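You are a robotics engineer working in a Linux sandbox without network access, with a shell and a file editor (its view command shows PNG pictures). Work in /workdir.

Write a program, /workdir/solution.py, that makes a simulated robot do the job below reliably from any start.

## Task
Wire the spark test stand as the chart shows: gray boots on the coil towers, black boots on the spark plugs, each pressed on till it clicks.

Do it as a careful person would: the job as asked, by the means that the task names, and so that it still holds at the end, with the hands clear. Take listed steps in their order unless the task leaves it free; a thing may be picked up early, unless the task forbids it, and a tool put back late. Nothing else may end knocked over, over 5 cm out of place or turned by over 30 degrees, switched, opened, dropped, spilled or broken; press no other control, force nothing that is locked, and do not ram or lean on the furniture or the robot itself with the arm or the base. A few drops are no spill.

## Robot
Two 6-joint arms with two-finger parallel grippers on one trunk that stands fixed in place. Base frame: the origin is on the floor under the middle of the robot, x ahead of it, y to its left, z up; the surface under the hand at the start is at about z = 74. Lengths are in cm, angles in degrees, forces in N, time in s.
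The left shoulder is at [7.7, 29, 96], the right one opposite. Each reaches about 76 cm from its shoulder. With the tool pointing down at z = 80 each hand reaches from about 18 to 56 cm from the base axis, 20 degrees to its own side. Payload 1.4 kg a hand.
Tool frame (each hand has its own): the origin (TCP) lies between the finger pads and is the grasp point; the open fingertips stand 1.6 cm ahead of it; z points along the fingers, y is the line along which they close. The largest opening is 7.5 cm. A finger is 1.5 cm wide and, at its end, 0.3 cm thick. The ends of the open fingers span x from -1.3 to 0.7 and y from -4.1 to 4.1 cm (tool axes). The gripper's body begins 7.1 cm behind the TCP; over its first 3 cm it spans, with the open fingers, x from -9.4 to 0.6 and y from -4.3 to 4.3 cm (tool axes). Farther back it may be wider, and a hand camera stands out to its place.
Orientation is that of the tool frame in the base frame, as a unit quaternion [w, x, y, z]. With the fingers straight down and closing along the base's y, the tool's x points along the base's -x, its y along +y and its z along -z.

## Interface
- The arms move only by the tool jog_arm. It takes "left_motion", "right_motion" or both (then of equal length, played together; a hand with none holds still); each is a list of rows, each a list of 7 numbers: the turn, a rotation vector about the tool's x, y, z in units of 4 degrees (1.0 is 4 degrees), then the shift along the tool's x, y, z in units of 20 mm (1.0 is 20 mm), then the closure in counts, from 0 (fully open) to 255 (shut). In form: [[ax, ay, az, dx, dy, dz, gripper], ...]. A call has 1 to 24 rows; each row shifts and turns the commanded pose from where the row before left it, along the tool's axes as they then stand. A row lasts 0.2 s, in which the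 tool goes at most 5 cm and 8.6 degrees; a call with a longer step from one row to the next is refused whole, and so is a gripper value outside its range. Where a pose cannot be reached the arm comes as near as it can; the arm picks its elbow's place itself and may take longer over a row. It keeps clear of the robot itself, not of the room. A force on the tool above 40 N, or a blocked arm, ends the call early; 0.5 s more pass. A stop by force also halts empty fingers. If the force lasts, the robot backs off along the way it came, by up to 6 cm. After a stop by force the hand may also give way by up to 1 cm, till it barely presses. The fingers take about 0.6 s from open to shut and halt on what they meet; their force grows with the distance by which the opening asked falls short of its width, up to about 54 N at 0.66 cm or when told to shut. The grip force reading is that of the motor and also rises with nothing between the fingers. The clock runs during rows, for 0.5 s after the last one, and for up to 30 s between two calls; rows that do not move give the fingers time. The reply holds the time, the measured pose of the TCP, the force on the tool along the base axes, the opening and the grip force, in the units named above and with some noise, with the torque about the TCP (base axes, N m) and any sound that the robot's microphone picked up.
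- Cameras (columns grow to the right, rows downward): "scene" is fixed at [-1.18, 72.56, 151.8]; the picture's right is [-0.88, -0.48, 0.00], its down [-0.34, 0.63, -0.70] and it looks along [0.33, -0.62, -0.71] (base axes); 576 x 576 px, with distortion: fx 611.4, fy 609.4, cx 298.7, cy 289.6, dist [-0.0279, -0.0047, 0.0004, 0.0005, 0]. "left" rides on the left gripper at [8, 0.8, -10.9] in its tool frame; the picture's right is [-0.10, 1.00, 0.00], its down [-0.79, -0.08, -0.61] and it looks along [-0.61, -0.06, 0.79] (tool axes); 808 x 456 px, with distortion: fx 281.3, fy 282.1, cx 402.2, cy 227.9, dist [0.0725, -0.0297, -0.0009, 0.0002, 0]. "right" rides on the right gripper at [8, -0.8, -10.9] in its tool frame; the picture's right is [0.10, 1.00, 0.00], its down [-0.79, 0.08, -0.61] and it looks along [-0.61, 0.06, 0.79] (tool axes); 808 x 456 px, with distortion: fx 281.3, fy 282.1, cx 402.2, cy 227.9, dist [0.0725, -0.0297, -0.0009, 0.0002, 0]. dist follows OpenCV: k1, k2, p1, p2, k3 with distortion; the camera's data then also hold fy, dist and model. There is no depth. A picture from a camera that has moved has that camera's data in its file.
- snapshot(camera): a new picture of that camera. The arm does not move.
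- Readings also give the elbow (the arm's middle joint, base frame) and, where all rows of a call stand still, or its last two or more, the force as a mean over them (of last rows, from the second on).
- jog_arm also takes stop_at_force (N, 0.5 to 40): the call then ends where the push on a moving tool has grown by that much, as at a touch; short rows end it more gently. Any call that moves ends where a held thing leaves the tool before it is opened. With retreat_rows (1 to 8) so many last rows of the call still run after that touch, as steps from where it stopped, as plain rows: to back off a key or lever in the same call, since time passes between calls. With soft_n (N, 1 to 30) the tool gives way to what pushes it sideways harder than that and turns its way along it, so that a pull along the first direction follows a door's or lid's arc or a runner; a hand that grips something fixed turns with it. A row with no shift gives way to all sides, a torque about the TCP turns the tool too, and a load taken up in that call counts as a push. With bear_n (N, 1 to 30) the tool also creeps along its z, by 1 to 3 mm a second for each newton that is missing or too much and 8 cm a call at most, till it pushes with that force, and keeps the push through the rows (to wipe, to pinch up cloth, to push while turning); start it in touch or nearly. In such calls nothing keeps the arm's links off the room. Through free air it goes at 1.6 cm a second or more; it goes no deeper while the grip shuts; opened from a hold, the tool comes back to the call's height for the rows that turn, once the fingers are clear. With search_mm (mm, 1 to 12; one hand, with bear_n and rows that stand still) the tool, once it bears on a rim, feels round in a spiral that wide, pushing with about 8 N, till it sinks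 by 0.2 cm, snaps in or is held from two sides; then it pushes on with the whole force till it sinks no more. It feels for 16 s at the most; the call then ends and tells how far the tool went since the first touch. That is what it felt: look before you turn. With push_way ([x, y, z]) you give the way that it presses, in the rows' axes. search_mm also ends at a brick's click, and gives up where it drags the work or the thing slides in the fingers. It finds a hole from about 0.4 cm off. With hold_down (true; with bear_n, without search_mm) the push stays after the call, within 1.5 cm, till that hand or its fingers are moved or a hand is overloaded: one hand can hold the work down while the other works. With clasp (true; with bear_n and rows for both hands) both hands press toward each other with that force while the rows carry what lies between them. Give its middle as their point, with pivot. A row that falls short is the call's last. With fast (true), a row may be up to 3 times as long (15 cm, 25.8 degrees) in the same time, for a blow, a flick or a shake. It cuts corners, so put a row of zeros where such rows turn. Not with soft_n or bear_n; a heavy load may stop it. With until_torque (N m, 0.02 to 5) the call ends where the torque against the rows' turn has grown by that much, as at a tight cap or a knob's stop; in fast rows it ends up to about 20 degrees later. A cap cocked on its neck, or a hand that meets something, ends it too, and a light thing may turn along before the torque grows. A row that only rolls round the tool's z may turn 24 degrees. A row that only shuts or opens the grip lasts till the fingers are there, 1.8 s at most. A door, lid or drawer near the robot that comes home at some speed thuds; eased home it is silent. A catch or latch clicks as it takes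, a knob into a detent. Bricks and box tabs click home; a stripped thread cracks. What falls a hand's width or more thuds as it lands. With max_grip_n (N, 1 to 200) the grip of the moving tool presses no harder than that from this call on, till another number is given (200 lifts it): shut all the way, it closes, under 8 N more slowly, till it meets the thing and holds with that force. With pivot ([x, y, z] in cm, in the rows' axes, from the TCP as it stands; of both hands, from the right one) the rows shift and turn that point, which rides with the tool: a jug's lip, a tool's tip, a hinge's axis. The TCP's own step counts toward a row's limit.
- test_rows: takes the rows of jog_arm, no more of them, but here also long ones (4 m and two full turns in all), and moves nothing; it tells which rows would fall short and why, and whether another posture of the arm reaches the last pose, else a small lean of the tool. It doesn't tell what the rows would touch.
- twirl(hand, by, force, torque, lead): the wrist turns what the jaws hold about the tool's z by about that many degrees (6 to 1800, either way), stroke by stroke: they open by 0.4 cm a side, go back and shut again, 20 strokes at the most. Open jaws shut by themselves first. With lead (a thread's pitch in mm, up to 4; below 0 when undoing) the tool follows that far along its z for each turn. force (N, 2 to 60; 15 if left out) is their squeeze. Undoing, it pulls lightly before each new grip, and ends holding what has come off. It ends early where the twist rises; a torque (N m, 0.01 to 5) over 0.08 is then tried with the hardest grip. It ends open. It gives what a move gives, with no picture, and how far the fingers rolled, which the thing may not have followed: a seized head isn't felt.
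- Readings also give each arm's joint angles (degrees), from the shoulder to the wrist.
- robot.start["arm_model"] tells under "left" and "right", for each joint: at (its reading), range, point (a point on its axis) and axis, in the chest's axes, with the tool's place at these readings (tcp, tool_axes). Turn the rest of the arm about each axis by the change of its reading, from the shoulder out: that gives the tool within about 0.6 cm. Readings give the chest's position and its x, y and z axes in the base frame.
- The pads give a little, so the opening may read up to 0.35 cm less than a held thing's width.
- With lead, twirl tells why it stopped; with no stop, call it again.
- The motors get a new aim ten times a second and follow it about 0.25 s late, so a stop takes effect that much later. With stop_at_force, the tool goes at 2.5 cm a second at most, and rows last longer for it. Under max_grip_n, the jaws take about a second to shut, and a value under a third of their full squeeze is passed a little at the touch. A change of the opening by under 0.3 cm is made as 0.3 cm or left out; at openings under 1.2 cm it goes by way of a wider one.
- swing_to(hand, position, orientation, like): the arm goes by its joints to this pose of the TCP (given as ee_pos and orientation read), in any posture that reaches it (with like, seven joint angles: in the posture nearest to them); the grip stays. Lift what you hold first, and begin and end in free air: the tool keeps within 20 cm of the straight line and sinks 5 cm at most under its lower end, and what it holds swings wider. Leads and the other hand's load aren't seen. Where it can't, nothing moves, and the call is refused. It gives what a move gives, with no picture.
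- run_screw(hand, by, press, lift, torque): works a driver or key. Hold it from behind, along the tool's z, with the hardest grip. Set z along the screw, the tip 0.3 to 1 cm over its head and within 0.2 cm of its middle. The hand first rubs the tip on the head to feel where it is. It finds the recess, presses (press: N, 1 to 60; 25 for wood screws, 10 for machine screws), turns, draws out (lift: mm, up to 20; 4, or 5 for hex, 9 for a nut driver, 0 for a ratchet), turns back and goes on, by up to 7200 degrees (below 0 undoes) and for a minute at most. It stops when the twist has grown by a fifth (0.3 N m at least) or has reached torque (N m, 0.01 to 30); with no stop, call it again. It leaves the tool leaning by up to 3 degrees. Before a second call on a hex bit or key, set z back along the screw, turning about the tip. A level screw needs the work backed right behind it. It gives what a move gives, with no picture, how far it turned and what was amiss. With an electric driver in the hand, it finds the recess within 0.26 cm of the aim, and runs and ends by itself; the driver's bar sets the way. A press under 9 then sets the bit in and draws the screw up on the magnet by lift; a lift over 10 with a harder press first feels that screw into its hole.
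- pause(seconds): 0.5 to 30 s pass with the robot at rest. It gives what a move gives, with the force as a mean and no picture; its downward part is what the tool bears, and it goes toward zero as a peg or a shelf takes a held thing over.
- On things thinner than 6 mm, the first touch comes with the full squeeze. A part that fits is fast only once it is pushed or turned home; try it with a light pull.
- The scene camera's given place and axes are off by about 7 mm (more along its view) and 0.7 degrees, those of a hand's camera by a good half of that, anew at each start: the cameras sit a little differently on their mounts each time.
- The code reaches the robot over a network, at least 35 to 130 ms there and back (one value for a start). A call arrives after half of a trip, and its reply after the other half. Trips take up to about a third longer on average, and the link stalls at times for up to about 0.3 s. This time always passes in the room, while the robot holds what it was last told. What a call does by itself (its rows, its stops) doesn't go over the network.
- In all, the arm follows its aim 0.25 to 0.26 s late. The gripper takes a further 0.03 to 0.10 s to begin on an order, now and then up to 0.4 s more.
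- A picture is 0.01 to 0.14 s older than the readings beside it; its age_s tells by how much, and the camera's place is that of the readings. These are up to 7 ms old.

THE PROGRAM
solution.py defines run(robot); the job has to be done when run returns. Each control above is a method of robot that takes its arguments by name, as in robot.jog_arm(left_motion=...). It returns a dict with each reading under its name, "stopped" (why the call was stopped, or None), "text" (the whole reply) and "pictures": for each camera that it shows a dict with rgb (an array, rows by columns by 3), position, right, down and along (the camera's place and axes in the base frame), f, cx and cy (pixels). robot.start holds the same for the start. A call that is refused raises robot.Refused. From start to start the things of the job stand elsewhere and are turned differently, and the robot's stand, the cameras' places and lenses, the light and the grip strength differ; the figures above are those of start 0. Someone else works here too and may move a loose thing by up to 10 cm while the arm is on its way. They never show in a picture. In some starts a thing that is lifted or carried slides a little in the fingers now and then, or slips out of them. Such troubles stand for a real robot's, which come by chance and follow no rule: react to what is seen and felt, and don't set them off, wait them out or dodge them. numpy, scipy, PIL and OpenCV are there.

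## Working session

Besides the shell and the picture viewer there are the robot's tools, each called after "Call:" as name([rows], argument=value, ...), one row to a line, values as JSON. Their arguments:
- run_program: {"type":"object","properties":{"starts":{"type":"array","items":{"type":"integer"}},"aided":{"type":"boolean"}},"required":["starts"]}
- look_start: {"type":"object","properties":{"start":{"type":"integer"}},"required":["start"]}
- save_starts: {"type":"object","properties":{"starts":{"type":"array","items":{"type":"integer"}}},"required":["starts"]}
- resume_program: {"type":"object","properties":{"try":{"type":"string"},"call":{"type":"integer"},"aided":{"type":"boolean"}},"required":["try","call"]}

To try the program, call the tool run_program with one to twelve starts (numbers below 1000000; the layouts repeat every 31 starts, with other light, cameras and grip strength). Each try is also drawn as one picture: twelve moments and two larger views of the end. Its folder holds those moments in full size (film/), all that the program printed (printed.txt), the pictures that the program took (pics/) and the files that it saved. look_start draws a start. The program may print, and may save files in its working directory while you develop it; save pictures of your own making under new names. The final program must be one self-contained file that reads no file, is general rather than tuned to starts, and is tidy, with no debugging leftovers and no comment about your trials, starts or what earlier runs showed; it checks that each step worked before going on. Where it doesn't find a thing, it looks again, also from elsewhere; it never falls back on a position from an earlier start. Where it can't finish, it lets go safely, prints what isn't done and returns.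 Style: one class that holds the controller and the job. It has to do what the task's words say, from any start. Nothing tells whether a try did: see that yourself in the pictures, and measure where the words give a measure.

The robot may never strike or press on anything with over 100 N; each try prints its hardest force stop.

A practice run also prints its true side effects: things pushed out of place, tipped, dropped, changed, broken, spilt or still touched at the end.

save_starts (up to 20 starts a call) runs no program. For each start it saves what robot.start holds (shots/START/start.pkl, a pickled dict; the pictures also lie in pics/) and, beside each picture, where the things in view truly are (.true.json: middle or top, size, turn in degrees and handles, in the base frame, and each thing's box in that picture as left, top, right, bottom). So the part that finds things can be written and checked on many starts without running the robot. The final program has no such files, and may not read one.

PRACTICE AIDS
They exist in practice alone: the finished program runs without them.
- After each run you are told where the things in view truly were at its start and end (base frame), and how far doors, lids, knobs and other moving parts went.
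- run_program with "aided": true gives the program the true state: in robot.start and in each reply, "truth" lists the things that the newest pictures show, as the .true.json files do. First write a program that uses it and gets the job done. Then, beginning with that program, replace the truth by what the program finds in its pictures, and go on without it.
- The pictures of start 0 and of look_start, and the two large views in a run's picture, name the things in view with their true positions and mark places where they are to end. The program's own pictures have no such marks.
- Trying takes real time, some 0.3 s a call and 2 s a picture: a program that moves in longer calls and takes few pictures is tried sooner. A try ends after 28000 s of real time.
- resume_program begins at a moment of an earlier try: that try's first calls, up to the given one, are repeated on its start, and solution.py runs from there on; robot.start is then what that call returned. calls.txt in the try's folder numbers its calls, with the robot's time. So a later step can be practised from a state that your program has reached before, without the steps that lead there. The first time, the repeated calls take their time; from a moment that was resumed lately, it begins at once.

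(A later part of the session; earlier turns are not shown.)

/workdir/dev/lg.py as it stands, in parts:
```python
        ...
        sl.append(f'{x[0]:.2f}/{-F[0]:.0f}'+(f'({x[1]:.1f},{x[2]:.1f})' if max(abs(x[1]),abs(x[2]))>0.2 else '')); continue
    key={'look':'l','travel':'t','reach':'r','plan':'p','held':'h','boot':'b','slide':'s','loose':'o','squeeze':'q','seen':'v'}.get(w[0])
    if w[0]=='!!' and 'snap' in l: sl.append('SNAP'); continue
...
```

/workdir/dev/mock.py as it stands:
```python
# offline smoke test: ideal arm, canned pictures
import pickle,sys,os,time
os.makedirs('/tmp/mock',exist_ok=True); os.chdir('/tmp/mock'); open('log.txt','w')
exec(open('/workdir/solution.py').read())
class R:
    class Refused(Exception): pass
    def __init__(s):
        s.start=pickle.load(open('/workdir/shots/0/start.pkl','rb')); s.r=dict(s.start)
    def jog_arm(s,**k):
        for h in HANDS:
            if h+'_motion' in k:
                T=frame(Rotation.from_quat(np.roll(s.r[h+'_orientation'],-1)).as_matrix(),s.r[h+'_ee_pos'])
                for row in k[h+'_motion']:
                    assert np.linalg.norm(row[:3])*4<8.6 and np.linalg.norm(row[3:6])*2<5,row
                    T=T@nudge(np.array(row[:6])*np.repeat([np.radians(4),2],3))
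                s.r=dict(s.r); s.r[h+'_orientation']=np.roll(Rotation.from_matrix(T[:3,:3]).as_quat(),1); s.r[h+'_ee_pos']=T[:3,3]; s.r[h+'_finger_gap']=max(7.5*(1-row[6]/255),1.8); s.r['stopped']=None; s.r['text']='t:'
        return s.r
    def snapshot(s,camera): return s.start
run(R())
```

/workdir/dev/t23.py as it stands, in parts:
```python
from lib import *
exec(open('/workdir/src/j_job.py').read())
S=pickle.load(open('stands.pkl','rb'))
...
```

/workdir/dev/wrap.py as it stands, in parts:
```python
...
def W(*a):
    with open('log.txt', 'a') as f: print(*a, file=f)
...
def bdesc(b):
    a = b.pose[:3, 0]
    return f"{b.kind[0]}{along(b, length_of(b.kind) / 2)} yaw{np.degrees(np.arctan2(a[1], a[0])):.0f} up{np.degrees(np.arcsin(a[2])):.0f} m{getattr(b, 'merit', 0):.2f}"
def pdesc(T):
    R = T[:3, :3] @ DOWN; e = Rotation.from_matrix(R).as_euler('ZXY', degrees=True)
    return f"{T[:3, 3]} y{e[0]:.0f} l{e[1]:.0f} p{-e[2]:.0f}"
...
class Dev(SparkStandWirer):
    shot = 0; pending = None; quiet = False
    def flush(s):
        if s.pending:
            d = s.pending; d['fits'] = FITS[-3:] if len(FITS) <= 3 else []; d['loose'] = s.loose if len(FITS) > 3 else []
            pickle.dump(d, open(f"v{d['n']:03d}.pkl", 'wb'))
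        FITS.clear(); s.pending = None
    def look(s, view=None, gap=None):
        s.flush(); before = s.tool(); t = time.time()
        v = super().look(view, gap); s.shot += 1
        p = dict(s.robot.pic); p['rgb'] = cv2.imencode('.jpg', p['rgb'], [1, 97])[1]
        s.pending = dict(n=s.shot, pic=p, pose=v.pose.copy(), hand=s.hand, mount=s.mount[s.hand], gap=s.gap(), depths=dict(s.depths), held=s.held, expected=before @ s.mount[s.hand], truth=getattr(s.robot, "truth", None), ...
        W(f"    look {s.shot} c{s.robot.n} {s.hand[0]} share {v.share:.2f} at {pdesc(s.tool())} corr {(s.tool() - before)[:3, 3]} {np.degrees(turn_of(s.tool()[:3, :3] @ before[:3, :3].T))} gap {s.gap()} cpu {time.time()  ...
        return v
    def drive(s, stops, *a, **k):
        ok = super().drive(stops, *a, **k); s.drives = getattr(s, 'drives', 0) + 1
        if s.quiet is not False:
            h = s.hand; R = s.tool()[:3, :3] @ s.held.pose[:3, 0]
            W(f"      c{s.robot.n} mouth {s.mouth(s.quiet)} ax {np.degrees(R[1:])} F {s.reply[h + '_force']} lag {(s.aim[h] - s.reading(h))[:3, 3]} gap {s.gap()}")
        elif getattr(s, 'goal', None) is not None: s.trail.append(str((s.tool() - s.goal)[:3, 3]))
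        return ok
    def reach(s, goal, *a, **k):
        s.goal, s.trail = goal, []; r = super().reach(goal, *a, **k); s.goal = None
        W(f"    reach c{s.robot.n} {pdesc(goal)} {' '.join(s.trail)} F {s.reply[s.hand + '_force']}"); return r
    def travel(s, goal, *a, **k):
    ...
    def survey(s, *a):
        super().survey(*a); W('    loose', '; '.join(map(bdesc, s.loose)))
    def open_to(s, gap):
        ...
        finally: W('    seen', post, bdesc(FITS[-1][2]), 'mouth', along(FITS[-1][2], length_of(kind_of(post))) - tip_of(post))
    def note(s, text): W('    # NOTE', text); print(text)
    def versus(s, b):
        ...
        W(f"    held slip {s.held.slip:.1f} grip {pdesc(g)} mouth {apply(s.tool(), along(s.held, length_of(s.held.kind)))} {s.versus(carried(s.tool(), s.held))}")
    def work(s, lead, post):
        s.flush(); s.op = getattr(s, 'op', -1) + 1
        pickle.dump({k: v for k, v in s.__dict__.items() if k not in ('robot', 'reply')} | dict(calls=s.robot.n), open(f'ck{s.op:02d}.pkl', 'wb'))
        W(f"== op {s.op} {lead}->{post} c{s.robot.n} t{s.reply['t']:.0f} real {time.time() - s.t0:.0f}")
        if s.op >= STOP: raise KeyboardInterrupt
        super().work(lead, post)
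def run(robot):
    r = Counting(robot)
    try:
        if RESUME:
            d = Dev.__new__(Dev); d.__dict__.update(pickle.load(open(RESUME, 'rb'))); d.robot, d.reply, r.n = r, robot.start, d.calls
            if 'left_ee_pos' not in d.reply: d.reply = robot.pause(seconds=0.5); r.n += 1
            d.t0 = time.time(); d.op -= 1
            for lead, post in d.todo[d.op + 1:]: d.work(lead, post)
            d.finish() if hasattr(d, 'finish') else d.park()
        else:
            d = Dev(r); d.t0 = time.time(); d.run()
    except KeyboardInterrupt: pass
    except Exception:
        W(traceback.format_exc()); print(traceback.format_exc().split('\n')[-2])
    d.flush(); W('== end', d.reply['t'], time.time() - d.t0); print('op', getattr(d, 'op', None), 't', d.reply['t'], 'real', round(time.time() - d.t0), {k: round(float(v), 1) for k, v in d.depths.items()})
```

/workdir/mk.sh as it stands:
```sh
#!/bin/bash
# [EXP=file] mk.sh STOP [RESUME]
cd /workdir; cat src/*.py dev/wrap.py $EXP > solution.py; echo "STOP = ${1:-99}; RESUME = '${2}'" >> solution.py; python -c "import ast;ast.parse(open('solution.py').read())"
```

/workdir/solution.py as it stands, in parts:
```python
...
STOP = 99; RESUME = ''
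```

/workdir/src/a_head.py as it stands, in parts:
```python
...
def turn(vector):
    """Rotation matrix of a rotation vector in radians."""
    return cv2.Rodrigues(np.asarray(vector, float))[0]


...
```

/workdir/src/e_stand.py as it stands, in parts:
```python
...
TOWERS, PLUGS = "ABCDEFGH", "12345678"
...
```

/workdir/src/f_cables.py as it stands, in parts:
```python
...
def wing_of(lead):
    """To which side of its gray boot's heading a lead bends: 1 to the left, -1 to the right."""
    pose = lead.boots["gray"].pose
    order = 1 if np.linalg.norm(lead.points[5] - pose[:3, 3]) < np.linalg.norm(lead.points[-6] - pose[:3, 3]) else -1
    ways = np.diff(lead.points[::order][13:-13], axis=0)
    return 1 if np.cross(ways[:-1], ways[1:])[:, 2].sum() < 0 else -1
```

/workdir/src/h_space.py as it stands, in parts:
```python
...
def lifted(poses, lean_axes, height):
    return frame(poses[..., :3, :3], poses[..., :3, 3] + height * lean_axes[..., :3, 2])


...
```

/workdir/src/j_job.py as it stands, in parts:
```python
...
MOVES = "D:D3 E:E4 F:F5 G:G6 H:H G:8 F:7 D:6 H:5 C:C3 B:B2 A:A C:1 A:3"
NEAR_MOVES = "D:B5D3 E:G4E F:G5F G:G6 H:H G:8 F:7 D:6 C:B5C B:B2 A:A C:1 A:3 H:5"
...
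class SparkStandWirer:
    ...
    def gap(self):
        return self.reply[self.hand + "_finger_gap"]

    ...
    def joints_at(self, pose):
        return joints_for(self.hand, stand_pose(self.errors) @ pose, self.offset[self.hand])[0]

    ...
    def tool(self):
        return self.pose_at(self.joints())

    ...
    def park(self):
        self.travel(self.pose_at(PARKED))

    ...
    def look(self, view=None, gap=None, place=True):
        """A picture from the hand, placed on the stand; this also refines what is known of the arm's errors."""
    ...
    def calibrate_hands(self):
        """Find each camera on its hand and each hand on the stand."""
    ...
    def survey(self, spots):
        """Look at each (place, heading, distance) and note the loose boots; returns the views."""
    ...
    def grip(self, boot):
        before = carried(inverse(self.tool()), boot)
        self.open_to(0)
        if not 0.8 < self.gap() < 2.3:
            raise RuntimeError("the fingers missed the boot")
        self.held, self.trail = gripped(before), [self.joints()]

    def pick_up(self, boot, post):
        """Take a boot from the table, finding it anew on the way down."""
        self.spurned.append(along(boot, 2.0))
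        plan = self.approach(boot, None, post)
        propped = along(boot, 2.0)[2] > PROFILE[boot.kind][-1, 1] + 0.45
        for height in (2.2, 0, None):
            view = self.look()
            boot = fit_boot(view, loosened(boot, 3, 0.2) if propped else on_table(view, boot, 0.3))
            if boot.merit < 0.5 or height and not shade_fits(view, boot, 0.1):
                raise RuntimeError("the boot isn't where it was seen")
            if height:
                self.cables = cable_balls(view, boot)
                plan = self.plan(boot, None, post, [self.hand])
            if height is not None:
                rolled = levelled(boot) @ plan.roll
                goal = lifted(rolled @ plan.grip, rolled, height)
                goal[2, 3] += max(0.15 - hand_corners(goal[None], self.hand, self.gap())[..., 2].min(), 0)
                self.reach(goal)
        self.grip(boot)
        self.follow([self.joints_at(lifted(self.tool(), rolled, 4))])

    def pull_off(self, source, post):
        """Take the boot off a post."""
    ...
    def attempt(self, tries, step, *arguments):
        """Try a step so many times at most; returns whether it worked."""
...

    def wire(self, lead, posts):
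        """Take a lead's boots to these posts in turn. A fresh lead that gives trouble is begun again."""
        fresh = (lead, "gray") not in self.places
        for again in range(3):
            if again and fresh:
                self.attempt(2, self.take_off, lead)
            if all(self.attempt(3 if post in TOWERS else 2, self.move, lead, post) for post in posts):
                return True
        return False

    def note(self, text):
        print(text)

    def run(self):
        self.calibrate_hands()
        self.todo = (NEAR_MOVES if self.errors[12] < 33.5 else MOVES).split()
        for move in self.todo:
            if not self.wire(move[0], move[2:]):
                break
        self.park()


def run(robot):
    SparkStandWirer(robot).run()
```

View /workdir/start0/pics/000_scene.png

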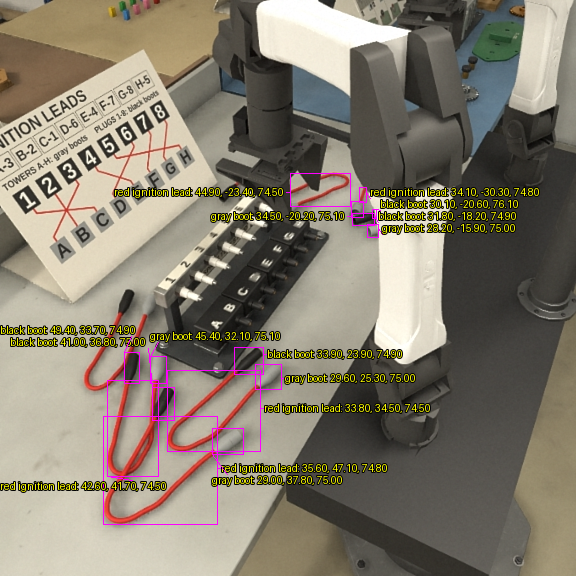

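```bash
cd /workdir; python - <<'E'
import re
p='src/j_job.py'; s=open(p).read()
s=s.replace('''        self.grip(boot)
        self.follow([self.joints_at(lifted(self.tool(), rolled, 4))])
''','''        self.grip(boot)
        self.follow([self.joints_at(lifted(self.tool(), rolled, 4))])
        self.spurned.pop()
''')
a=s.index('    def wire(self, lead, posts):'); b=s.index('def run(robot):')
s=s[:a]+'''    def wire(self, lead, posts):
        """Take a lead's boots to these posts in turn. A fresh lead that gives trouble is begun again."""
        done = 0
        for _ in range(3):
            while done < len(posts) and self.attempt(2, self.move, lead, posts[done]):
                done += 1
            if done == len(posts):
                return
            if done == 1 and posts[0] in TOWERS and self.attempt(2, self.take_off, lead):
                done = 0
        raise RuntimeError(f"lead {lead} couldn't be put on {posts[done]}")

    def note(self, text):
        print(text)

    def work(self):
        while self.todo:
            self.wire(self.todo[0][0], self.todo[0][2:])
            del self.todo[0]
        self.park()

    def run(self):
        self.calibrate_hands()
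        self.todo = (NEAR_MOVES if self.errors[12] < 33.5 else MOVES).split()
        self.work()


'''+s[b:]
open(p,'w').write(s)

p='dev/wrap.py'; s=open(p).read()
s=s.replace('''    def look(s, view=None, gap=None):
        s.flush(); before = s.tool(); t = time.time()
        v = super().look(view, gap); s.shot += 1''','''    def look(s, view=None, gap=None, place=True):
        s.flush(); before = s.tool(); t = time.time()
        v = super().look(view, gap, place); s.shot += 1; v.share = getattr(v, 'share', -1)''')
s=s.replace("s.trail.append(","s.tr.append(").replace("s.goal, s.trail = goal, []","s.goal, s.tr = goal, []").replace("' '.join(s.trail)","' '.join(s.tr)")
s=s.replace('''        super().survey(*a); W('    loose', '; '.join(map(bdesc, s.loose)))''','''        t = time.time(); v = super().survey(*a); W('    loose', '; '.join(map(bdesc, s.loose))); s.views = v; return v
    def find_lead(s, post):
        l = super().find_lead(post); s.flush()
        pickle.dump(dict(best=l, lying=s.lying, loose=s.loose, shots=list(range(s.shot - len(s.views) + 1, s.shot + 1))), open(f'leads{s.shot:03d}.pkl', 'wb')); s.views = None
        W(f"    # LEAD look {s.shot} {bdesc(l.boots['gray'])} wing {wing_of(l)} ends {len(l.boots)} others {len(s.lying)}"); return l
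    def find_black(s, lead):
        b = super().find_black(lead); s.views = None; W(f"    # BLACK look {s.shot} {bdesc(b)}"); return b
    def lay_down(s, *a):
        W('    # LAY', a); super().lay_down(*a)
    def follow(s, stops):
        try: super().follow(stops)
        finally:
            if s.held: W(f"    follow c{s.robot.n} {pdesc(s.tool())} F {s.reply[s.hand + '_force']} gap {s.gap()}")''')
a=s.index('    def work(s, lead, post):'); b=s.index('def run(robot):')
s=s[:a]+'''    def wire(s, lead, posts):
        s.flush(); s.views = None
        pickle.dump({k: v for k, v in s.__dict__.items() if k not in ('robot', 'reply')} | dict(calls=s.robot.n), open(f'ck{s.op + 1:02d}.pkl', 'wb'))
        super().wire(lead, posts)
    def move(s, lead, post):
        s.flush(); s.op += 1
        W(f"== op {s.op} {lead}->{post} c{s.robot.n} t{s.reply['t']:.0f} real {time.time() - s.t0:.0f}")
        if s.op >= STOP: raise KeyboardInterrupt
        super().move(lead, post)
'''+s[b:]
s=s.replace("shot = 0; pending = None; quiet = False","shot = 0; pending = None; quiet = False; op = -1")
s=s.replace('''            d.t0 = time.time(); d.op -= 1
            for lead, post in d.todo[d.op + 1:]: d.work(lead, post)
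            d.finish() if hasattr(d, 'finish') else d.park()''','''            d.t0 = time.time(); d.work()''')
s=s.replace("def note(s, text): W('    # NOTE', text); print(text)","def note(s, text): W('    # NOTE', f'c{s.robot.n} look {s.shot}', text); print(s.op, text)")
open(p,'w').write(s)
p='dev/lg.py'; s=open(p).read()
s=s.replace("'seen':'v'}","'seen':'v','follow':'f'}")
open(p,'w').write(s)
E
./mk.sh 3; timeout 500 python dev/mock.py; tail -30 /tmp/mock/log.txt | cut -c1-220
```

```text
0 move D to D: the boot has slipped
1 move D to D: the boot isn't where it was seen
2 move D to D: the boot has slipped
op 3 t 0.0 real 8 {}
    look 20 c58 l share -1.00 at [13.39 39.4  15.25] y-90 l-0 p-0 corr [0. 0. 0.] [0. 0. 0.] gap 3.2058823529411766 cpu 0.0
    travel c59 t0 l [-4.69 39.23 15.25] y-75 l0 p-0 err [ 0.  0. -0.] q [ -26.   12.  112.   59.   92. -101.]
    look 21 c60 l share -1.00 at [-4.69 39.23 15.25] y-75 l0 p-0 corr [0. 0. 0.] [0. 0. 0.] gap 3.2058823529411766 cpu 0.0
    loose g[-6.53 16.27  0.96] yaw-100 up-1 m1.04; b[-2.28 14.93  0.78] yaw-102 up-1 m0.86
    plan g[-6.53 16.27  0.96] yaw-100 up-1 m1.04 -> left cost 0.11 grip [2.14 0.   0.85] y-0 l0 p22 cpu 0.3
    plan g[-6.53 16.27  0.96] yaw-100 up-1 m1.04 -> left cost 0.07 grip [2.49 0.   0.7 ] y-0 l0 p1 cpu 0.1
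    # LEAD look 21 g[-6.53 16.27  0.96] yaw-100 up-1 m1.04 wing 1 ends 2 others 0
    plan g[-6.53 16.27  0.96] yaw-100 up-1 m1.04 -> left cost 0.11 grip [2.14 0.   0.85] y-0 l0 p22 cpu 0.2
    plan g[-6.53 16.27  0.96] yaw-100 up-1 m1.04 -> left cost 0.11 grip [2.14 0.   0.85] y-0 l0 p22 cpu 0.2
    travel c61 t0 l [-6.56 16.08  6.81] y-100 l0 p21 err [ 0.  0. -0.] q [  8.  10. 135.  39.  72. -92.]
    look 22 c62 l share 0.76 at [-6.68 16.07  6.79] y-100 l0 p21 corr [-0.11 -0.01 -0.02] [-0.04 -0.17 -0.04] gap 3.2058823529411766 cpu 0.0
    plan g[-6.58 16.23  1.04] yaw-101 up-2 m1.04 -> left cost 0.11 grip [2.14 0.   0.85] y-0 l0 p22 cpu 0.1
    reach c63 [-6.61 16.09  4.09] y-101 l0 p20 [ 0.  0. -0.] F [-1.6, 0.4, -0.6]
    look 23 c64 l share 0.76 at [-6.63 16.1   4.08] y-101 l0 p20 corr [-0.02  0.01 -0.  ] [ 0.   -0.04 -0.  ] gap 3.2058823529411766 cpu 0.0
    reach c65 [-6.59 16.15  1.9 ] y-101 l0 p20 [ 0.  0. -0.] F [-1.6, 0.4, -0.6]
    look 24 c66 l share 0.76 at [-6.6  16.16  1.9 ] y-101 l0 p20 corr [-0.  0. -0.] [-0.   -0.01  0.  ] gap 3.2058823529411766 cpu 0.0
    boot g[-6.58 16.22  1.05] yaw-101 up-2 m1.04 
    squeeze gap 1.8 0.0
    follow c68 [-6.63 16.    5.9 ] y-101 l0 p20 F [-1.6, 0.4, -0.6] gap 1.8
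    follow c69 [-5.98 25.97 24.85] y-57 l0 p22 F [-1.6, 0.4, -0.6] gap 1.8
    travel c69 t0 l [-5.98 25.97 24.85] y-57 l0 p22 err [ 0.  0. -0.] q [-15.  -6. 108.  75.  71. -71.]
    follow c70 [-5.97  5.98  9.85] y-33 l0 p22 F [-1.6, 0.4, -0.6] gap 1.8
    follow c71 [-4.27  2.    4.61] y-0 l0 p22 F [-1.6, 0.4, -0.6] gap 1.8
    travel c71 t0 l [-4.27  2.    4.61] y0 l0 p22 err [ 0.  0. -0.] q [ 38.  21. 129.  15. 105.  36.]
    look 25 c72 l share 0.76 at [-4.29  2.06  4.63] y-0 l-0 p22 corr [-0.03  0.06  0.02] [-0.13  0.01 -0.08] gap 1.8 cpu 0.0
    # NOTE c72 look 25 move D to D: the boot has slipped
    reach c77 [-6.34 16.99  4.27] y-101 l-0 p20 [ 0.  0. -0.] F [-1.6, 0.4, -0.6]
    reach c78 [-6.34 16.99  7.27] y-101 l-0 p20 [ 0.  0. -0.] F [-1.6, 0.4, -0.6]
== op 3 D->D c78 t0 real 8
== end 0.0 7.5378031730651855
```

```bash
cd /workdir; ./mk.sh 99
```

```text
(no output)
```

Call:
run_program(starts=[1,5,20,24])

```text
start 1: the program ran to its end; ended at 846 s after 566 calls; force stops 7, the hardest at 60 N; side effects: none; picture: runs/020_start1/film.png
truly, at the start (base frame, cm): red ignition lead middle [38.1, 23.1, 74.5]; gray boot middle [34.6, 13.7, 75.0], turned 18.0 degrees; black boot middle [38.9, 12.6, 74.9], turned 98.0 degrees; red ignition lead middle [38.6, -36.0, 74.5]; gray boot middle [32.9, -28.1, 75.0], turned 51.0 degrees; black boot middle [36.5, -25.5, 74.9], turned 58.0 degrees; red ignition lead middle [47.1, 30.9, 74.5]; gray boot middle [42.9, 21.7, 75.0], turned 14.0 degrees; black boot middle [47.2, 20.3, 74.9], turned 95.0 degrees; red ignition lead middle [46.8, -44.2, 74.5]; gray boot middle [41.9, -35.4, 75.0], turned -168.0 degrees; black boot middle [46.0, -33.7, 74.9], turned 35.0 degrees; red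 ignition lead middle [63.7, 14.8, 75.0]; gray boot middle [58.9, 6.7, 75.1], turned 1.0 degrees; black boot middle [62.6, 4.2, 74.9], turned 17.0 degrees; red ignition lead middle [59.1, -28.8, 74.5]
truly, at the end (base frame, cm): red ignition lead middle [34.0, 0.0, 81.2]; gray boot middle [40.8, -4.0, 77.8], turned -97.0 degrees; black boot middle [46.1, 0.0, 84.4], turned 92.0 degrees; red ignition lead middle [34.6, -4.5, 82.2]; gray boot middle [40.8, -8.0, 77.8], turned -104.0 degrees; black boot middle [46.7, -4.0, 84.4], turned 88.0 degrees; red ignition lead middle [47.1, 30.9, 74.5]; gray boot middle [42.9, 21.7, 75.0], turned 14.0 degrees; black boot middle [47.2, 20.3, 74.9], turned 95.0 degrees; red ignition lead middle [34.1, -9.9, 82.7]; gray boot middle [40.8, -12.0, 77.8], turned -100.0 degrees; black boot middle [46.1, -8.0, 84.4], turned -93.0 degrees; red ignition lead middle [63.7, 14.8, 75.0]; gray boot middle [58.9, 6.7, 75.1], turned 1.0 degrees; black boot middle [62.6, 4.2, 74.9], turned 17.0 degrees; red ignition lead middle [59.0, -28.8, 74.5]
6 move G to G: the arm was stopped on its way
7 move G to G: the boot isn't where it was seen
8 move G to G: the hand didn't get to the post
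9 move G to G: the hand didn't get to the post
12 move H to H: the arm was stopped on its way
13 move H to H: the hand can't get at the boot
14 move H to H: the hand can't get at the boot
15 move H to H: the arm was stopped on its way
16 move H to H: the arm was stopped on its way
17 move H to H: the arm was stopped on its way
RuntimeError: lead H couldn't be put on H
op 17 t 846.2 real 1540 {'D': 1.7, '3': 1.7, 'E': 1.7, '4': 2.3, 'F': 1.7, '5': 1.7, 'G': 1.7, '6': 1.7}

start 5: the program ran to its end; ended at 1243 s after 872 calls; force stops 1, the hardest at 40 N; side effects: ht lead is still touched; picture: runs/020_start5/film.png
truly, at the start (base frame, cm): red ignition lead middle [32.3, 19.7, 74.7]; gray boot middle [25.6, 11.8, 75.0], turned -20.0 degrees; black boot middle [29.5, 9.8, 74.9], turned -11.0 degrees; red ignition lead middle [33.2, -31.2, 74.5]; gray boot middle [28.3, -22.3, 75.0], turned 34.0 degrees; black boot middle [32.4, -20.6, 74.9], turned 41.0 degrees; red ignition lead middle [34.4, 27.9, 74.5]; gray boot middle [28.1, 20.0, 75.0], turned 0.0 degrees; black boot middle [31.9, 17.6, 74.9], turned 80.0 degrees; red ignition lead middle [41.4, -36.5, 74.5]; gray boot middle [38.1, -27.0, 75.0], turned 24.0 degrees; black boot middle [42.4, -26.0, 74.9], turned 32.0 degrees; red ignition lead middle [59.0, 24.6, 76.1]; gray boot middle [52.9, 16.8, 75.0], turned -13.0 degrees; black boot middle [57.0, 14.5, 74.9], turned -2.0 degrees; red ignition lead middle [48.4, -35.3, 74.5]
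truly, at the end (base frame, cm): red ignition lead middle [29.8, -3.1, 82.9]; gray boot middle [35.8, 1.0, 77.8], turned 88.0 degrees; black boot middle [41.7, -7.0, 84.4], turned 94.0 degrees; red ignition lead middle [30.2, -2.3, 82.7]; gray boot middle [35.8, -3.0, 77.8], turned 113.0 degrees; black boot middle [41.7, 1.0, 84.4], turned 88.0 degrees; red ignition lead middle [29.1, 7.3, 81.1]; gray boot middle [35.8, 5.0, 77.8], turned 90.0 degrees; black boot middle [41.0, 5.1, 84.2], turned 104.0 degrees; red ignition lead middle [29.4, -10.8, 82.2]; gray boot middle [35.8, -7.0, 77.8], turned 78.0 degrees; black boot middle [41.7, -11.0, 84.4], turned 76.0 degrees; red ignition lead middle [20.7, 9.9, 83.4]; gray boot middle [27.1, 6.8, 76.3], turned 50.0 degrees; black boot middle [26.2, 8.8, 76.0], turned 61.0 degrees; red ignition lead middle [29.3, -14.8, 82.2]
15 move B to B: the boot has slipped
16 move B to B: the boot has slipped
17 move B to B: the boot has slipped
18 move B to B: the arm was stopped on its way
19 move B to B: the boot has slipped
20 move B to B: the boot has slipped
RuntimeError: lead B couldn't be put on B
op 20 t 1242.6 real 2717 {'D': 1.6, 'E': 1.6, '4': 2.3, 'F': 1.6, 'G': 1.6, 'H': 1.7, '8': 2.3, '7': 2.2, '6': 2.3, '5': 2.3, 'C': 1.7, '3': 1.7}

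start 20: the program ran to its end; ended at 1223 s after 921 calls; force stops 0; side effects: none; picture: runs/020_start20/film.png
truly, at the start (base frame, cm): red ignition lead middle [34.0, 44.2, 74.5]; gray boot middle [29.5, 35.2, 75.0], turned 12.0 degrees; black boot middle [33.6, 33.7, 74.9], turned 93.0 degrees; red ignition lead middle [27.7, -19.2, 74.5]; gray boot middle [27.8, -9.1, 75.0], turned 4.0 degrees; black boot middle [32.2, -9.6, 74.9], turned 12.0 degrees; red ignition lead middle [40.4, 39.0, 74.5]; gray boot middle [37.9, 29.2, 75.0], turned 24.0 degrees; black boot middle [42.3, 28.6, 74.9], turned 105.0 degrees; red ignition lead middle [39.8, -36.1, 74.5]; gray boot middle [36.8, -26.4, 75.0], turned 22.0 degrees; black boot middle [41.2, -25.6, 74.9], turned 30.0 degrees; red ignition lead middle [47.9, 36.6, 74.5]; gray boot middle [46.2, 26.6, 75.0], turned 29.0 degrees; black boot middle [50.6, 26.4, 74.9], turned 109.0 degrees; red ignition lead middle [47.5, -34.2, 74.5]
truly, at the end (base frame, cm): red ignition lead middle [29.7, 16.2, 81.8]; gray boot middle [35.8, 14.0, 77.8], turned 88.0 degrees; black boot middle [41.7, 14.0, 84.4], turned 92.0 degrees; red ignition lead middle [30.3, 2.1, 82.8]; gray boot middle [35.8, 2.0, 77.8], turned -163.0 degrees; black boot middle [41.7, 6.0, 84.4], turned 90.0 degrees; red ignition lead middle [29.7, 1.5, 82.6]; gray boot middle [35.8, 6.0, 77.8], turned -42.0 degrees; black boot middle [41.7, -2.0, 84.4], turned 92.0 degrees; red ignition lead middle [29.4, -5.9, 82.1]; gray boot middle [35.8, -2.0, 77.8], turned 176.0 degrees; black boot middle [41.7, -6.0, 84.4], turned 88.0 degrees; red ignition lead middle [29.3, 15.3, 82.1]; gray boot middle [35.8, 10.0, 77.8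], turned 90.0 degrees; black boot middle [41.7, 18.0, 84.4], turned 94.0 degrees; red ignition lead middle [29.3, -9.7, 82.2]
6 move G to G: the boot isn't where it was seen
op 20 t 1223.2 real 2594 {'D': 1.7, 'E': 1.7, '4': 2.3, 'F': 1.7, 'G': 1.6, 'H': 1.6, '8': 2.3, '7': 2.2, '6': 2.2, '5': 2.3, 'C': 1.6, 'B': 1.7, '2': 2.3, 'A': 1.7, '1': 2.3, '3': 2.3}

start 24: the program ran to its end; ended at 1732 s after 1179 calls; force stops 0; side effects: none; picture: runs/020_start24/film.png
truly, at the start (base frame, cm): red ignition lead middle [33.8, 36.4, 74.5]; gray boot middle [26.5, 29.4, 75.0], turned 1.0 degrees; black boot middle [30.0, 26.6, 74.9], turned -16.0 degrees; red ignition lead middle [28.4, -26.6, 74.5]; gray boot middle [25.8, -16.9, 75.0], turned 20.0 degrees; black boot middle [30.2, -16.2, 74.9], turned 27.0 degrees; red ignition lead middle [41.1, 49.3, 74.5]; gray boot middle [35.7, 40.6, 75.2], turned -23.0 degrees; black boot middle [40.9, 38.6, 74.9], turned 165.0 degrees; red ignition lead middle [39.8, -27.2, 74.5]; gray boot middle [36.7, -17.5, 75.0], turned 23.0 degrees; black boot middle [41.0, -16.6, 74.9], turned 30.0 degrees; red ignition lead middle [51.2, 43.1, 74.5]; gray boot middle [46.3, 34.3, 75.0], turned 10.0 degrees; black boot middle [50.4, 32.6, 74.9], turned -16.0 degrees; red ignition lead middle [47.1, -23.2, 74.5]
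truly, at the end (base frame, cm): red ignition lead middle [29.6, 21.0, 81.9]; gray boot middle [35.8, 19.0, 77.8], turned 90.0 degrees; black boot middle [41.7, 19.0, 84.4], turned 93.0 degrees; red ignition lead middle [30.0, 7.9, 83.1]; gray boot middle [35.8, 7.0, 77.8], turned -118.0 degrees; black boot middle [41.7, 11.0, 84.4], turned 90.0 degrees; red ignition lead middle [29.6, 18.1, 81.7]; gray boot middle [35.8, 23.0, 77.8], turned 87.0 degrees; black boot middle [41.7, 15.0, 84.4], turned 94.0 degrees; red ignition lead middle [29.4, -0.9, 82.3]; gray boot middle [35.8, 3.0, 77.8], turned -139.0 degrees; black boot middle [41.7, -1.0, 84.4], turned 91.0 degrees; red ignition lead middle [29.3, 20.4, 82.1]; gray boot middle [35.7, 15.0, 77.8], turned 90.0 degrees; black boot middle [41.7, 23.0, 84.4], turned 118.0 degrees; red ignition lead middle [29.3, -4.7, 82.3]
6 move G to G: the arm was stopped on its way
12 move D to 6: the hand didn't get to the post
19 move A to A: the boot has slipped
20 move A to A: the boot has slipped
21 move A to A: the boot has slipped
22 move A to A: the boot has slipped
23 move A to A: the boot has slipped
op 26 t 1732.3 real 3865 {'D': 1.6, 'E': 1.7, '4': 2.3, 'F': 1.7, 'G': 1.7, 'H': 1.7, '8': 2.3, '7': 2.4, '6': 2.1, '5': 2.3, 'C': 1.5, 'B': 1.7, '2': 2.3, 'A': 1.7, '1': 2.3, '3': 2.3}
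```

View /workdir/runs/020_start20/film.png

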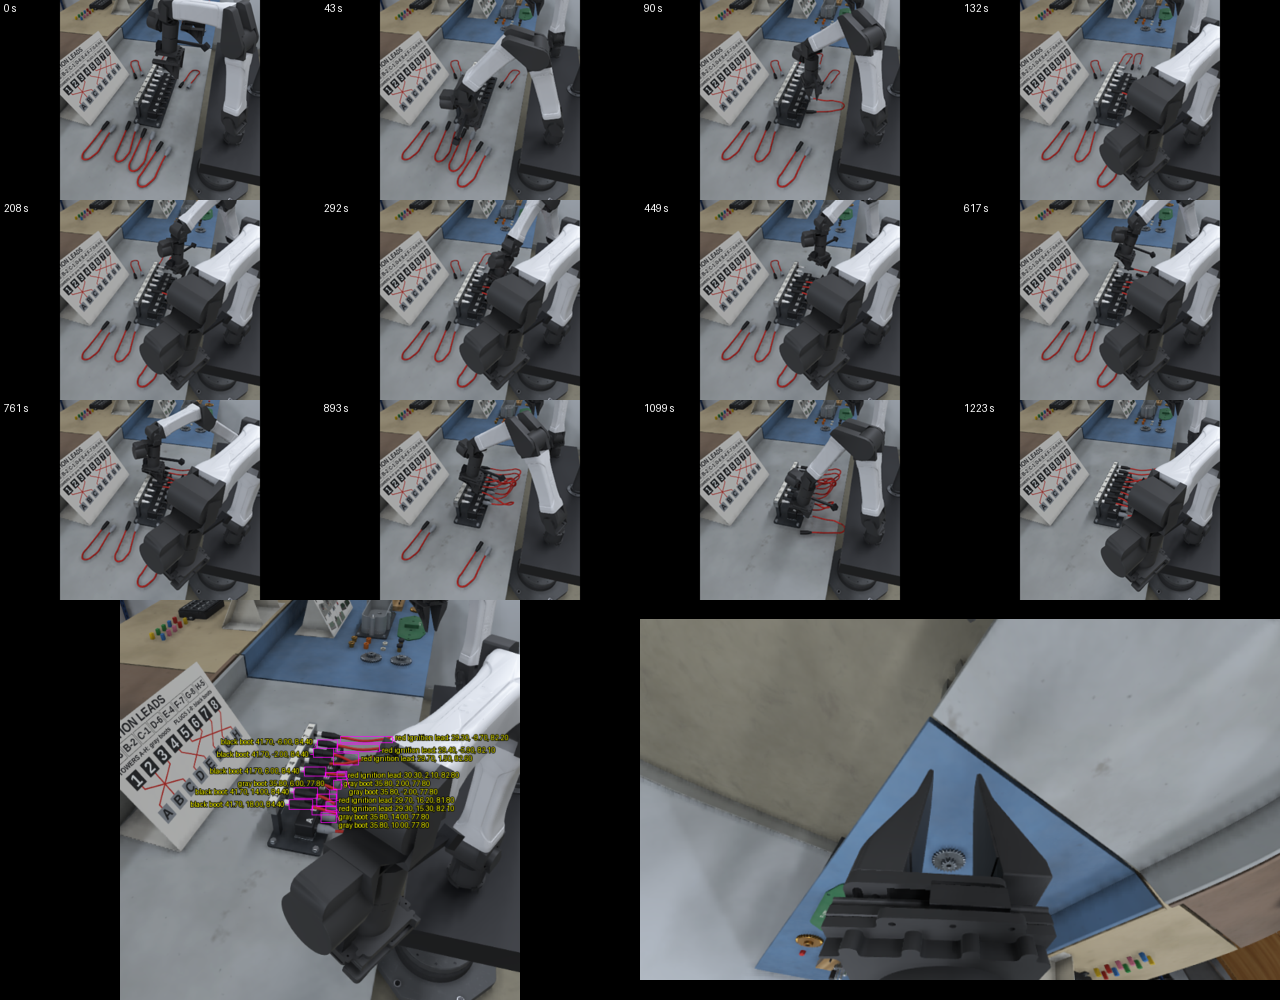

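```bash
cd /workdir; python dev/lg.py 20 1 6-17 fphq | head -120; ls runs/020_start1 | grep -v '^v[0-9]' | head -40
```

```text
== op 6 G->G c268 t360 real 677
   plan g[15.37 -14.27 0.92] yaw116 up3 m1.01 -> right cost 37.04 grip [1.92 0 0.9] y-0 l0 p17 cpu 0.2
   plan g[15.37 -14.27 0.92] yaw116 up3 m1.01 -> right cost 5.35 grip [2.12 0.12 1.01] y180 l7 p-10 cpu 0.1
   plan g[21.25 -26.88 0.79] yaw124 up1 m1.04 -> right cost 17.70 grip [2.87 0 1.01] y-0 l0 p-4 cpu 0.2
   plan g[21.25 -26.88 0.79] yaw124 up1 m1.04 -> right cost 5.22 grip [2.98 0 1.02] y-0 l0 p-10 cpu 0.1
# LEAD look 63 g[15.37 -14.27 0.92] yaw116 up3 m1.01 wing -1 ends 2 others 1
   plan g[15.37 -14.27 0.92] yaw116 up3 m1.01 -> right cost 37.04 grip [1.92 0 0.9] y-0 l0 p17 cpu 0.2
   plan g[15.37 -14.27 0.92] yaw116 up3 m1.01 -> right cost 5.35 grip [2.12 0.12 1.01] y180 l7 p-10 cpu 0.1
!! call 279 stopped in row 10 (right hand): the force on the tool passed its limit at 60 N (the readings are from after the stop); the commanded pose is now the measured one ['stops so far: 1, the har
# NOTE c279 look 63 move G to G: the arm was stopped on its way
!! call 280 None ['stops so far: 1, the hardest at 60 N']
!! call 281 None ['stops so far: 1, the hardest at 60 N']
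!! call 282 None ['stops so far: 1, the hardest at 60 N']
!! call 283 None ['stops so far: 1, the hardest at 60 N']
!! call 284 None ['stops so far: 1, the hardest at 60 N']
!! call 285 None ['stops so far: 1, the hardest at 60 N']
== op 7 G->G c285 t393 real 715
!! call 286 None ['stops so far: 1, the hardest at 60 N']
!! call 287 None ['stops so far: 1, the hardest at 60 N']
!! call 289 None ['stops so far: 1, the hardest at 60 N']
!! call 291 None ['stops so far: 1, the hardest at 60 N']
!! call 293 None ['stops so far: 1, the hardest at 60 N']
   plan g[15.41 -14.27 0.76] yaw115 up1 m0.97 -> right cost 40.73 grip [2.14 0 0.85] y-0 l0 p22 cpu 0.2
   plan g[15.41 -14.27 0.76] yaw115 up1 m0.97 -> right cost 8.00 grip [2.12 0.12 1.01] y180 l7 p-10 cpu 0.1
   plan g[21.33 -26.85 0.75] yaw126 up3 m1.04 -> right cost 20.40 grip [2.87 0.12 1] y-0 l-7 p-4 cpu 0.2
   plan g[21.33 -26.85 0.75] yaw126 up3 m1.04 -> right cost 5.81 grip [3.35 0.23 0.93] y180 l14 p9 cpu 0.1
# LEAD look 67 g[21.33 -26.85 0.75] yaw126 up3 m1.04 wing -1 ends 2 others 1
   plan g[21.33 -26.85 0.75] yaw126 up3 m1.04 -> right cost 20.40 grip [2.87 0.12 1] y-0 l-7 p-4 cpu 0.2
   plan g[21.33 -26.85 0.75] yaw126 up3 m1.04 -> right cost 5.81 grip [3.35 0.23 0.93] y180 l14 p9 cpu 0.1
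!! call 295 None ['stops so far: 1, the hardest at 60 N']
!! call 296 None ['stops so far: 1, the hardest at 60 N']
   plan g[21.33 -26.62 0.97] yaw125 up0 m1.00 -> right cost 3.57 grip [3.29 0.24 0.95] y180 l14 p5 cpu 0.0
!! call 298 None ['stops so far: 1, the hardest at 60 N']
!! call 299 None ['stops so far: 1, the hardest at 60 N']
!! call 300 None ['stops so far: 1, the hardest at 60 N']
# NOTE c301 look 69 move G to G: the boot isn't where it was seen
!! call 302 None ['stops so far: 1, the hardest at 60 N']
!! call 303 None ['stops so far: 1, the hardest at 60 N']
!! call 304 None ['stops so far: 1, the hardest at 60 N']
== op 8 G->G c304 t426 real 759
!! call 305 None ['stops so far: 1, the hardest at 60 N']
!! call 306 None ['stops so far: 1, the hardest at 60 N']
!! call 308 None ['stops so far: 1, the hardest at 60 N']
!! call 310 None ['stops so far: 1, the hardest at 60 N']
!! call 312 None ['stops so far: 1, the hardest at 60 N']
   plan g[15.59 -14.1 0.65] yaw115 up0 m1.00 -> right cost 42.89 grip [2.14 0 0.85] y-0 l0 p22 cpu 0.2
   plan g[15.59 -14.1 0.65] yaw115 up0 m1.00 -> right cost 10.26 grip [2.12 0.12 1.01] y180 l7 p-10 cpu 0.1
   plan g[21.42 -26.81 0.7] yaw124 up2 m1.04 -> right cost 19.19 grip [2.18 0.12 0.99] y-0 l-7 p1 cpu 0.2
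   plan g[21.42 -26.81 0.7] yaw124 up2 m1.04 -> right cost 5.66 grip [2.98 0 1.02] y-0 l0 p-10 cpu 0.1
# LEAD look 73 g[21.42 -26.81 0.7] yaw124 up2 m1.04 wing -1 ends 2 others 1
   plan g[21.42 -26.81 0.7] yaw124 up2 m1.04 -> right cost 19.19 grip [2.18 0.12 0.99] y-0 l-7 p1 cpu 0.2
   plan g[21.42 -26.81 0.7] yaw124 up2 m1.04 -> right cost 5.66 grip [2.98 0 1.02] y-0 l0 p-10 cpu 0.1
!! call 314 None ['stops so far: 1, the hardest at 60 N']
   plan g[21.44 -26.94 1.01] yaw124 up1 m1.04 -> right cost 2.95 grip [3.05 0.23 0.93] y180 l14 p9 cpu 0.1
!! call 316 None ['stops so far: 1, the hardest at 60 N']
!! call 317 None ['stops so far: 1, the hardest at 60 N']
!! call 318 None ['stops so far: 1, the hardest at 60 N']
!! call 319 None ['stops so far: 1, the hardest at 60 N']
!! call 321 None ['stops so far: 1, the hardest at 60 N']
!! call 322 None ['stops so far: 1, the hardest at 60 N']
!! call 323 None ['stops so far: 1, the hardest at 60 N']
!! call 325 None ['stops so far: 1, the hardest at 60 N']
   squeeze gap 1.22 52.9
!! call 326 None ['stops so far: 1, the hardest at 60 N']
   follow c326 [20.66 -26.74 6.16] y-55 l15 p11 F [14.3, -0.4, -1.6] gap 1.22
# LAY (-1, 0)
!! call 327 None ['stops so far: 1, the hardest at 60 N']
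   follow c327 [-1.39 -23.19 22.89] y-90 l1 p10 F [2.2, -1.0, 0.1] gap 1.24
!! call 328 None ['stops so far: 1, the hardest at 60 N']
   follow c328 [-2.25 -23.5 2.34] y-90 l2 p10 F [0.0, 1.4, 7.2] gap 1.22
!! call 329 None ['stops so far: 1, the hardest at 60 N']
!! call 330 None ['stops so far: 1, the hardest at 60 N']
!! call 331 None ['stops so far: 1, the hardest at 60 N']
!! call 332 None ['stops so far: 1, the hardest at 60 N']
!! call 333 None ['stops so far: 1, the hardest at 60 N']
!! call 335 None ['stops so far: 1, the hardest at 60 N']
!! call 337 None ['stops so far: 1, the hardest at 60 N']
!! call 339 None ['stops so far: 1, the hardest at 60 N']
   plan g[15.58 -14.12 0.69] yaw113 up-0 m1.01 -> right cost 38.63 grip [1.84 0 0.85] y-0 l0 p22 cpu 0.2
   plan g[15.58 -14.12 0.69] yaw113 up-0 m1.01 -> right cost 12.41 grip [2.12 0.12 1.01] y180 l7 p-10 cpu 0.1
   plan g[-2.03 -22.98 1.07] yaw91 up2 m1.04 -> right cost 0.11 grip [2.14 0 0.85] y-0 l0 p22 cpu 0.2
   plan g[-2.03 -22.98 1.07] yaw91 up2 m1.04 -> right cost 0.06 grip [2.49 0 0.7] y-0 l0 p1 cpu 0.1
# LEAD look 80 g[-2.03 -22.98 1.07] yaw91 up2 m1.04 wing -1 ends 2 others 1
   plan g[-2.03 -22.98 1.07] yaw91 up2 m1.04 -> right cost 0.11 grip [2.14 0 0.85] y-0 l0 p22 cpu 0.2
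   plan g[-2.03 -22.98 1.07] yaw91 up2 m1.04 -> right cost 0.11 grip [2.14 0 0.85] y-0 l0 p22 cpu 0.2
!! call 341 None ['stops so far: 1, the hardest at 60 N']
   plan g[-2.22 -22.88 0.99] yaw93 up0 m1.03 -> right cost 0.14 grip [1.92 0 0.9] y-0 l0 p17 cpu 0.1
!! call 343 None ['stops so far: 1, the hardest at 60 N']
!! call 344 None ['stops so far: 1, the hardest at 60 N']
!! call 345 None ['stops so far: 1, the hardest at 60 N']
!! call 347 None ['stops so far: 1, the hardest at 60 N']
!! call 348 None ['stops so far: 1, the hardest at 60 N']
!! call 349 None ['stops so far: 1, the hardest at 60 N']
!! call 351 None ['stops so far: 1, the hardest at 60 N']
   squeeze gap 1.26 52.7
!! call 352 None ['stops so far: 1, the hardest at 60 N']
   follow c352 [-2.54 -23.22 4.81] y92 l1 p17 F [1.7, -0.7, -1.0] gap 1.24
!! call 353 None ['stops so far: 1, the hardest at 60 N']
   follow c353 [-6.99 -25.43 23.55] y57 l1 p18 F [3.8, 0.0, 0.6] gap 1.24
!! call 354 None ['stops so far: 1, the hardest at 60 N']
   follow c354 [-6.92 -14.25 8.4] y0 l-0 p17 F [-0.9, 0.4, 2.1] gap 1.24
!! call 355 None ['stops so far: 1, the hardest at 60 N']
   follow c355 [-5.18 -10.62 3.15] y0 l-1 p16 F [-0.2, -1.5, 1.9] gap 1.24
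   held slip 0.8 grip [1.81 -0.01 0.54] y0 l-0 p17 mouth [-2.77 -10.62 2.62]
!! call 357 None ['stops so far: 1, the hardest at 60 N']
!! call 358 None ['stops so far: 1, the hardest at 60 N']
!! call 359 None ['stops so far: 1, the hardest at 60 N']
!! call 360 None ['stops so far: 1, the hardest at 60 N']
# NOTE c360 look 84 move G to G: the hand didn't get to the post
!! call 361 None ['stops so far: 1, the hardest at 60 N']
!! call 362 None ['stops so far: 1, the hardest at 60 N']
!! call 363 None ['stops so far: 1, the hardest at 60 N']
!! call 364 None ['stops so far: 1, the hardest at 60 N']
!! call 365 None ['stops so far: 1, the hardest at 60 N']
!! call 366 None ['stops so far: 1, the hardest at 60 N']
== op 9 G->G c366 t535 real 969
!! call 367 None ['stops so far: 1, the hardest at 60 N']
!! call 369 None ['stops so far: 1, the hardest at 60 N']
!! call 371 None ['stops so far: 1, the hardest at 60 N']
!! call 373 None ['stops so far: 1, the hardest at 60 N']
calls.txt
ck00.pkl
ck02.pkl
ck04.pkl
ck06.pkl
ck12.pkl
film
film.png
leads008.pkl
leads027.pkl
leads045.pkl
leads063.pkl
leads067.pkl
leads073.pkl
leads080.pkl
leads088.pkl
leads096.pkl
leads114.pkl
leads118.pkl
leads122.pkl
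leads126.pkl
leads130.pkl
leads134.pkl
log.txt
pics
printed.txt
solution.py
```

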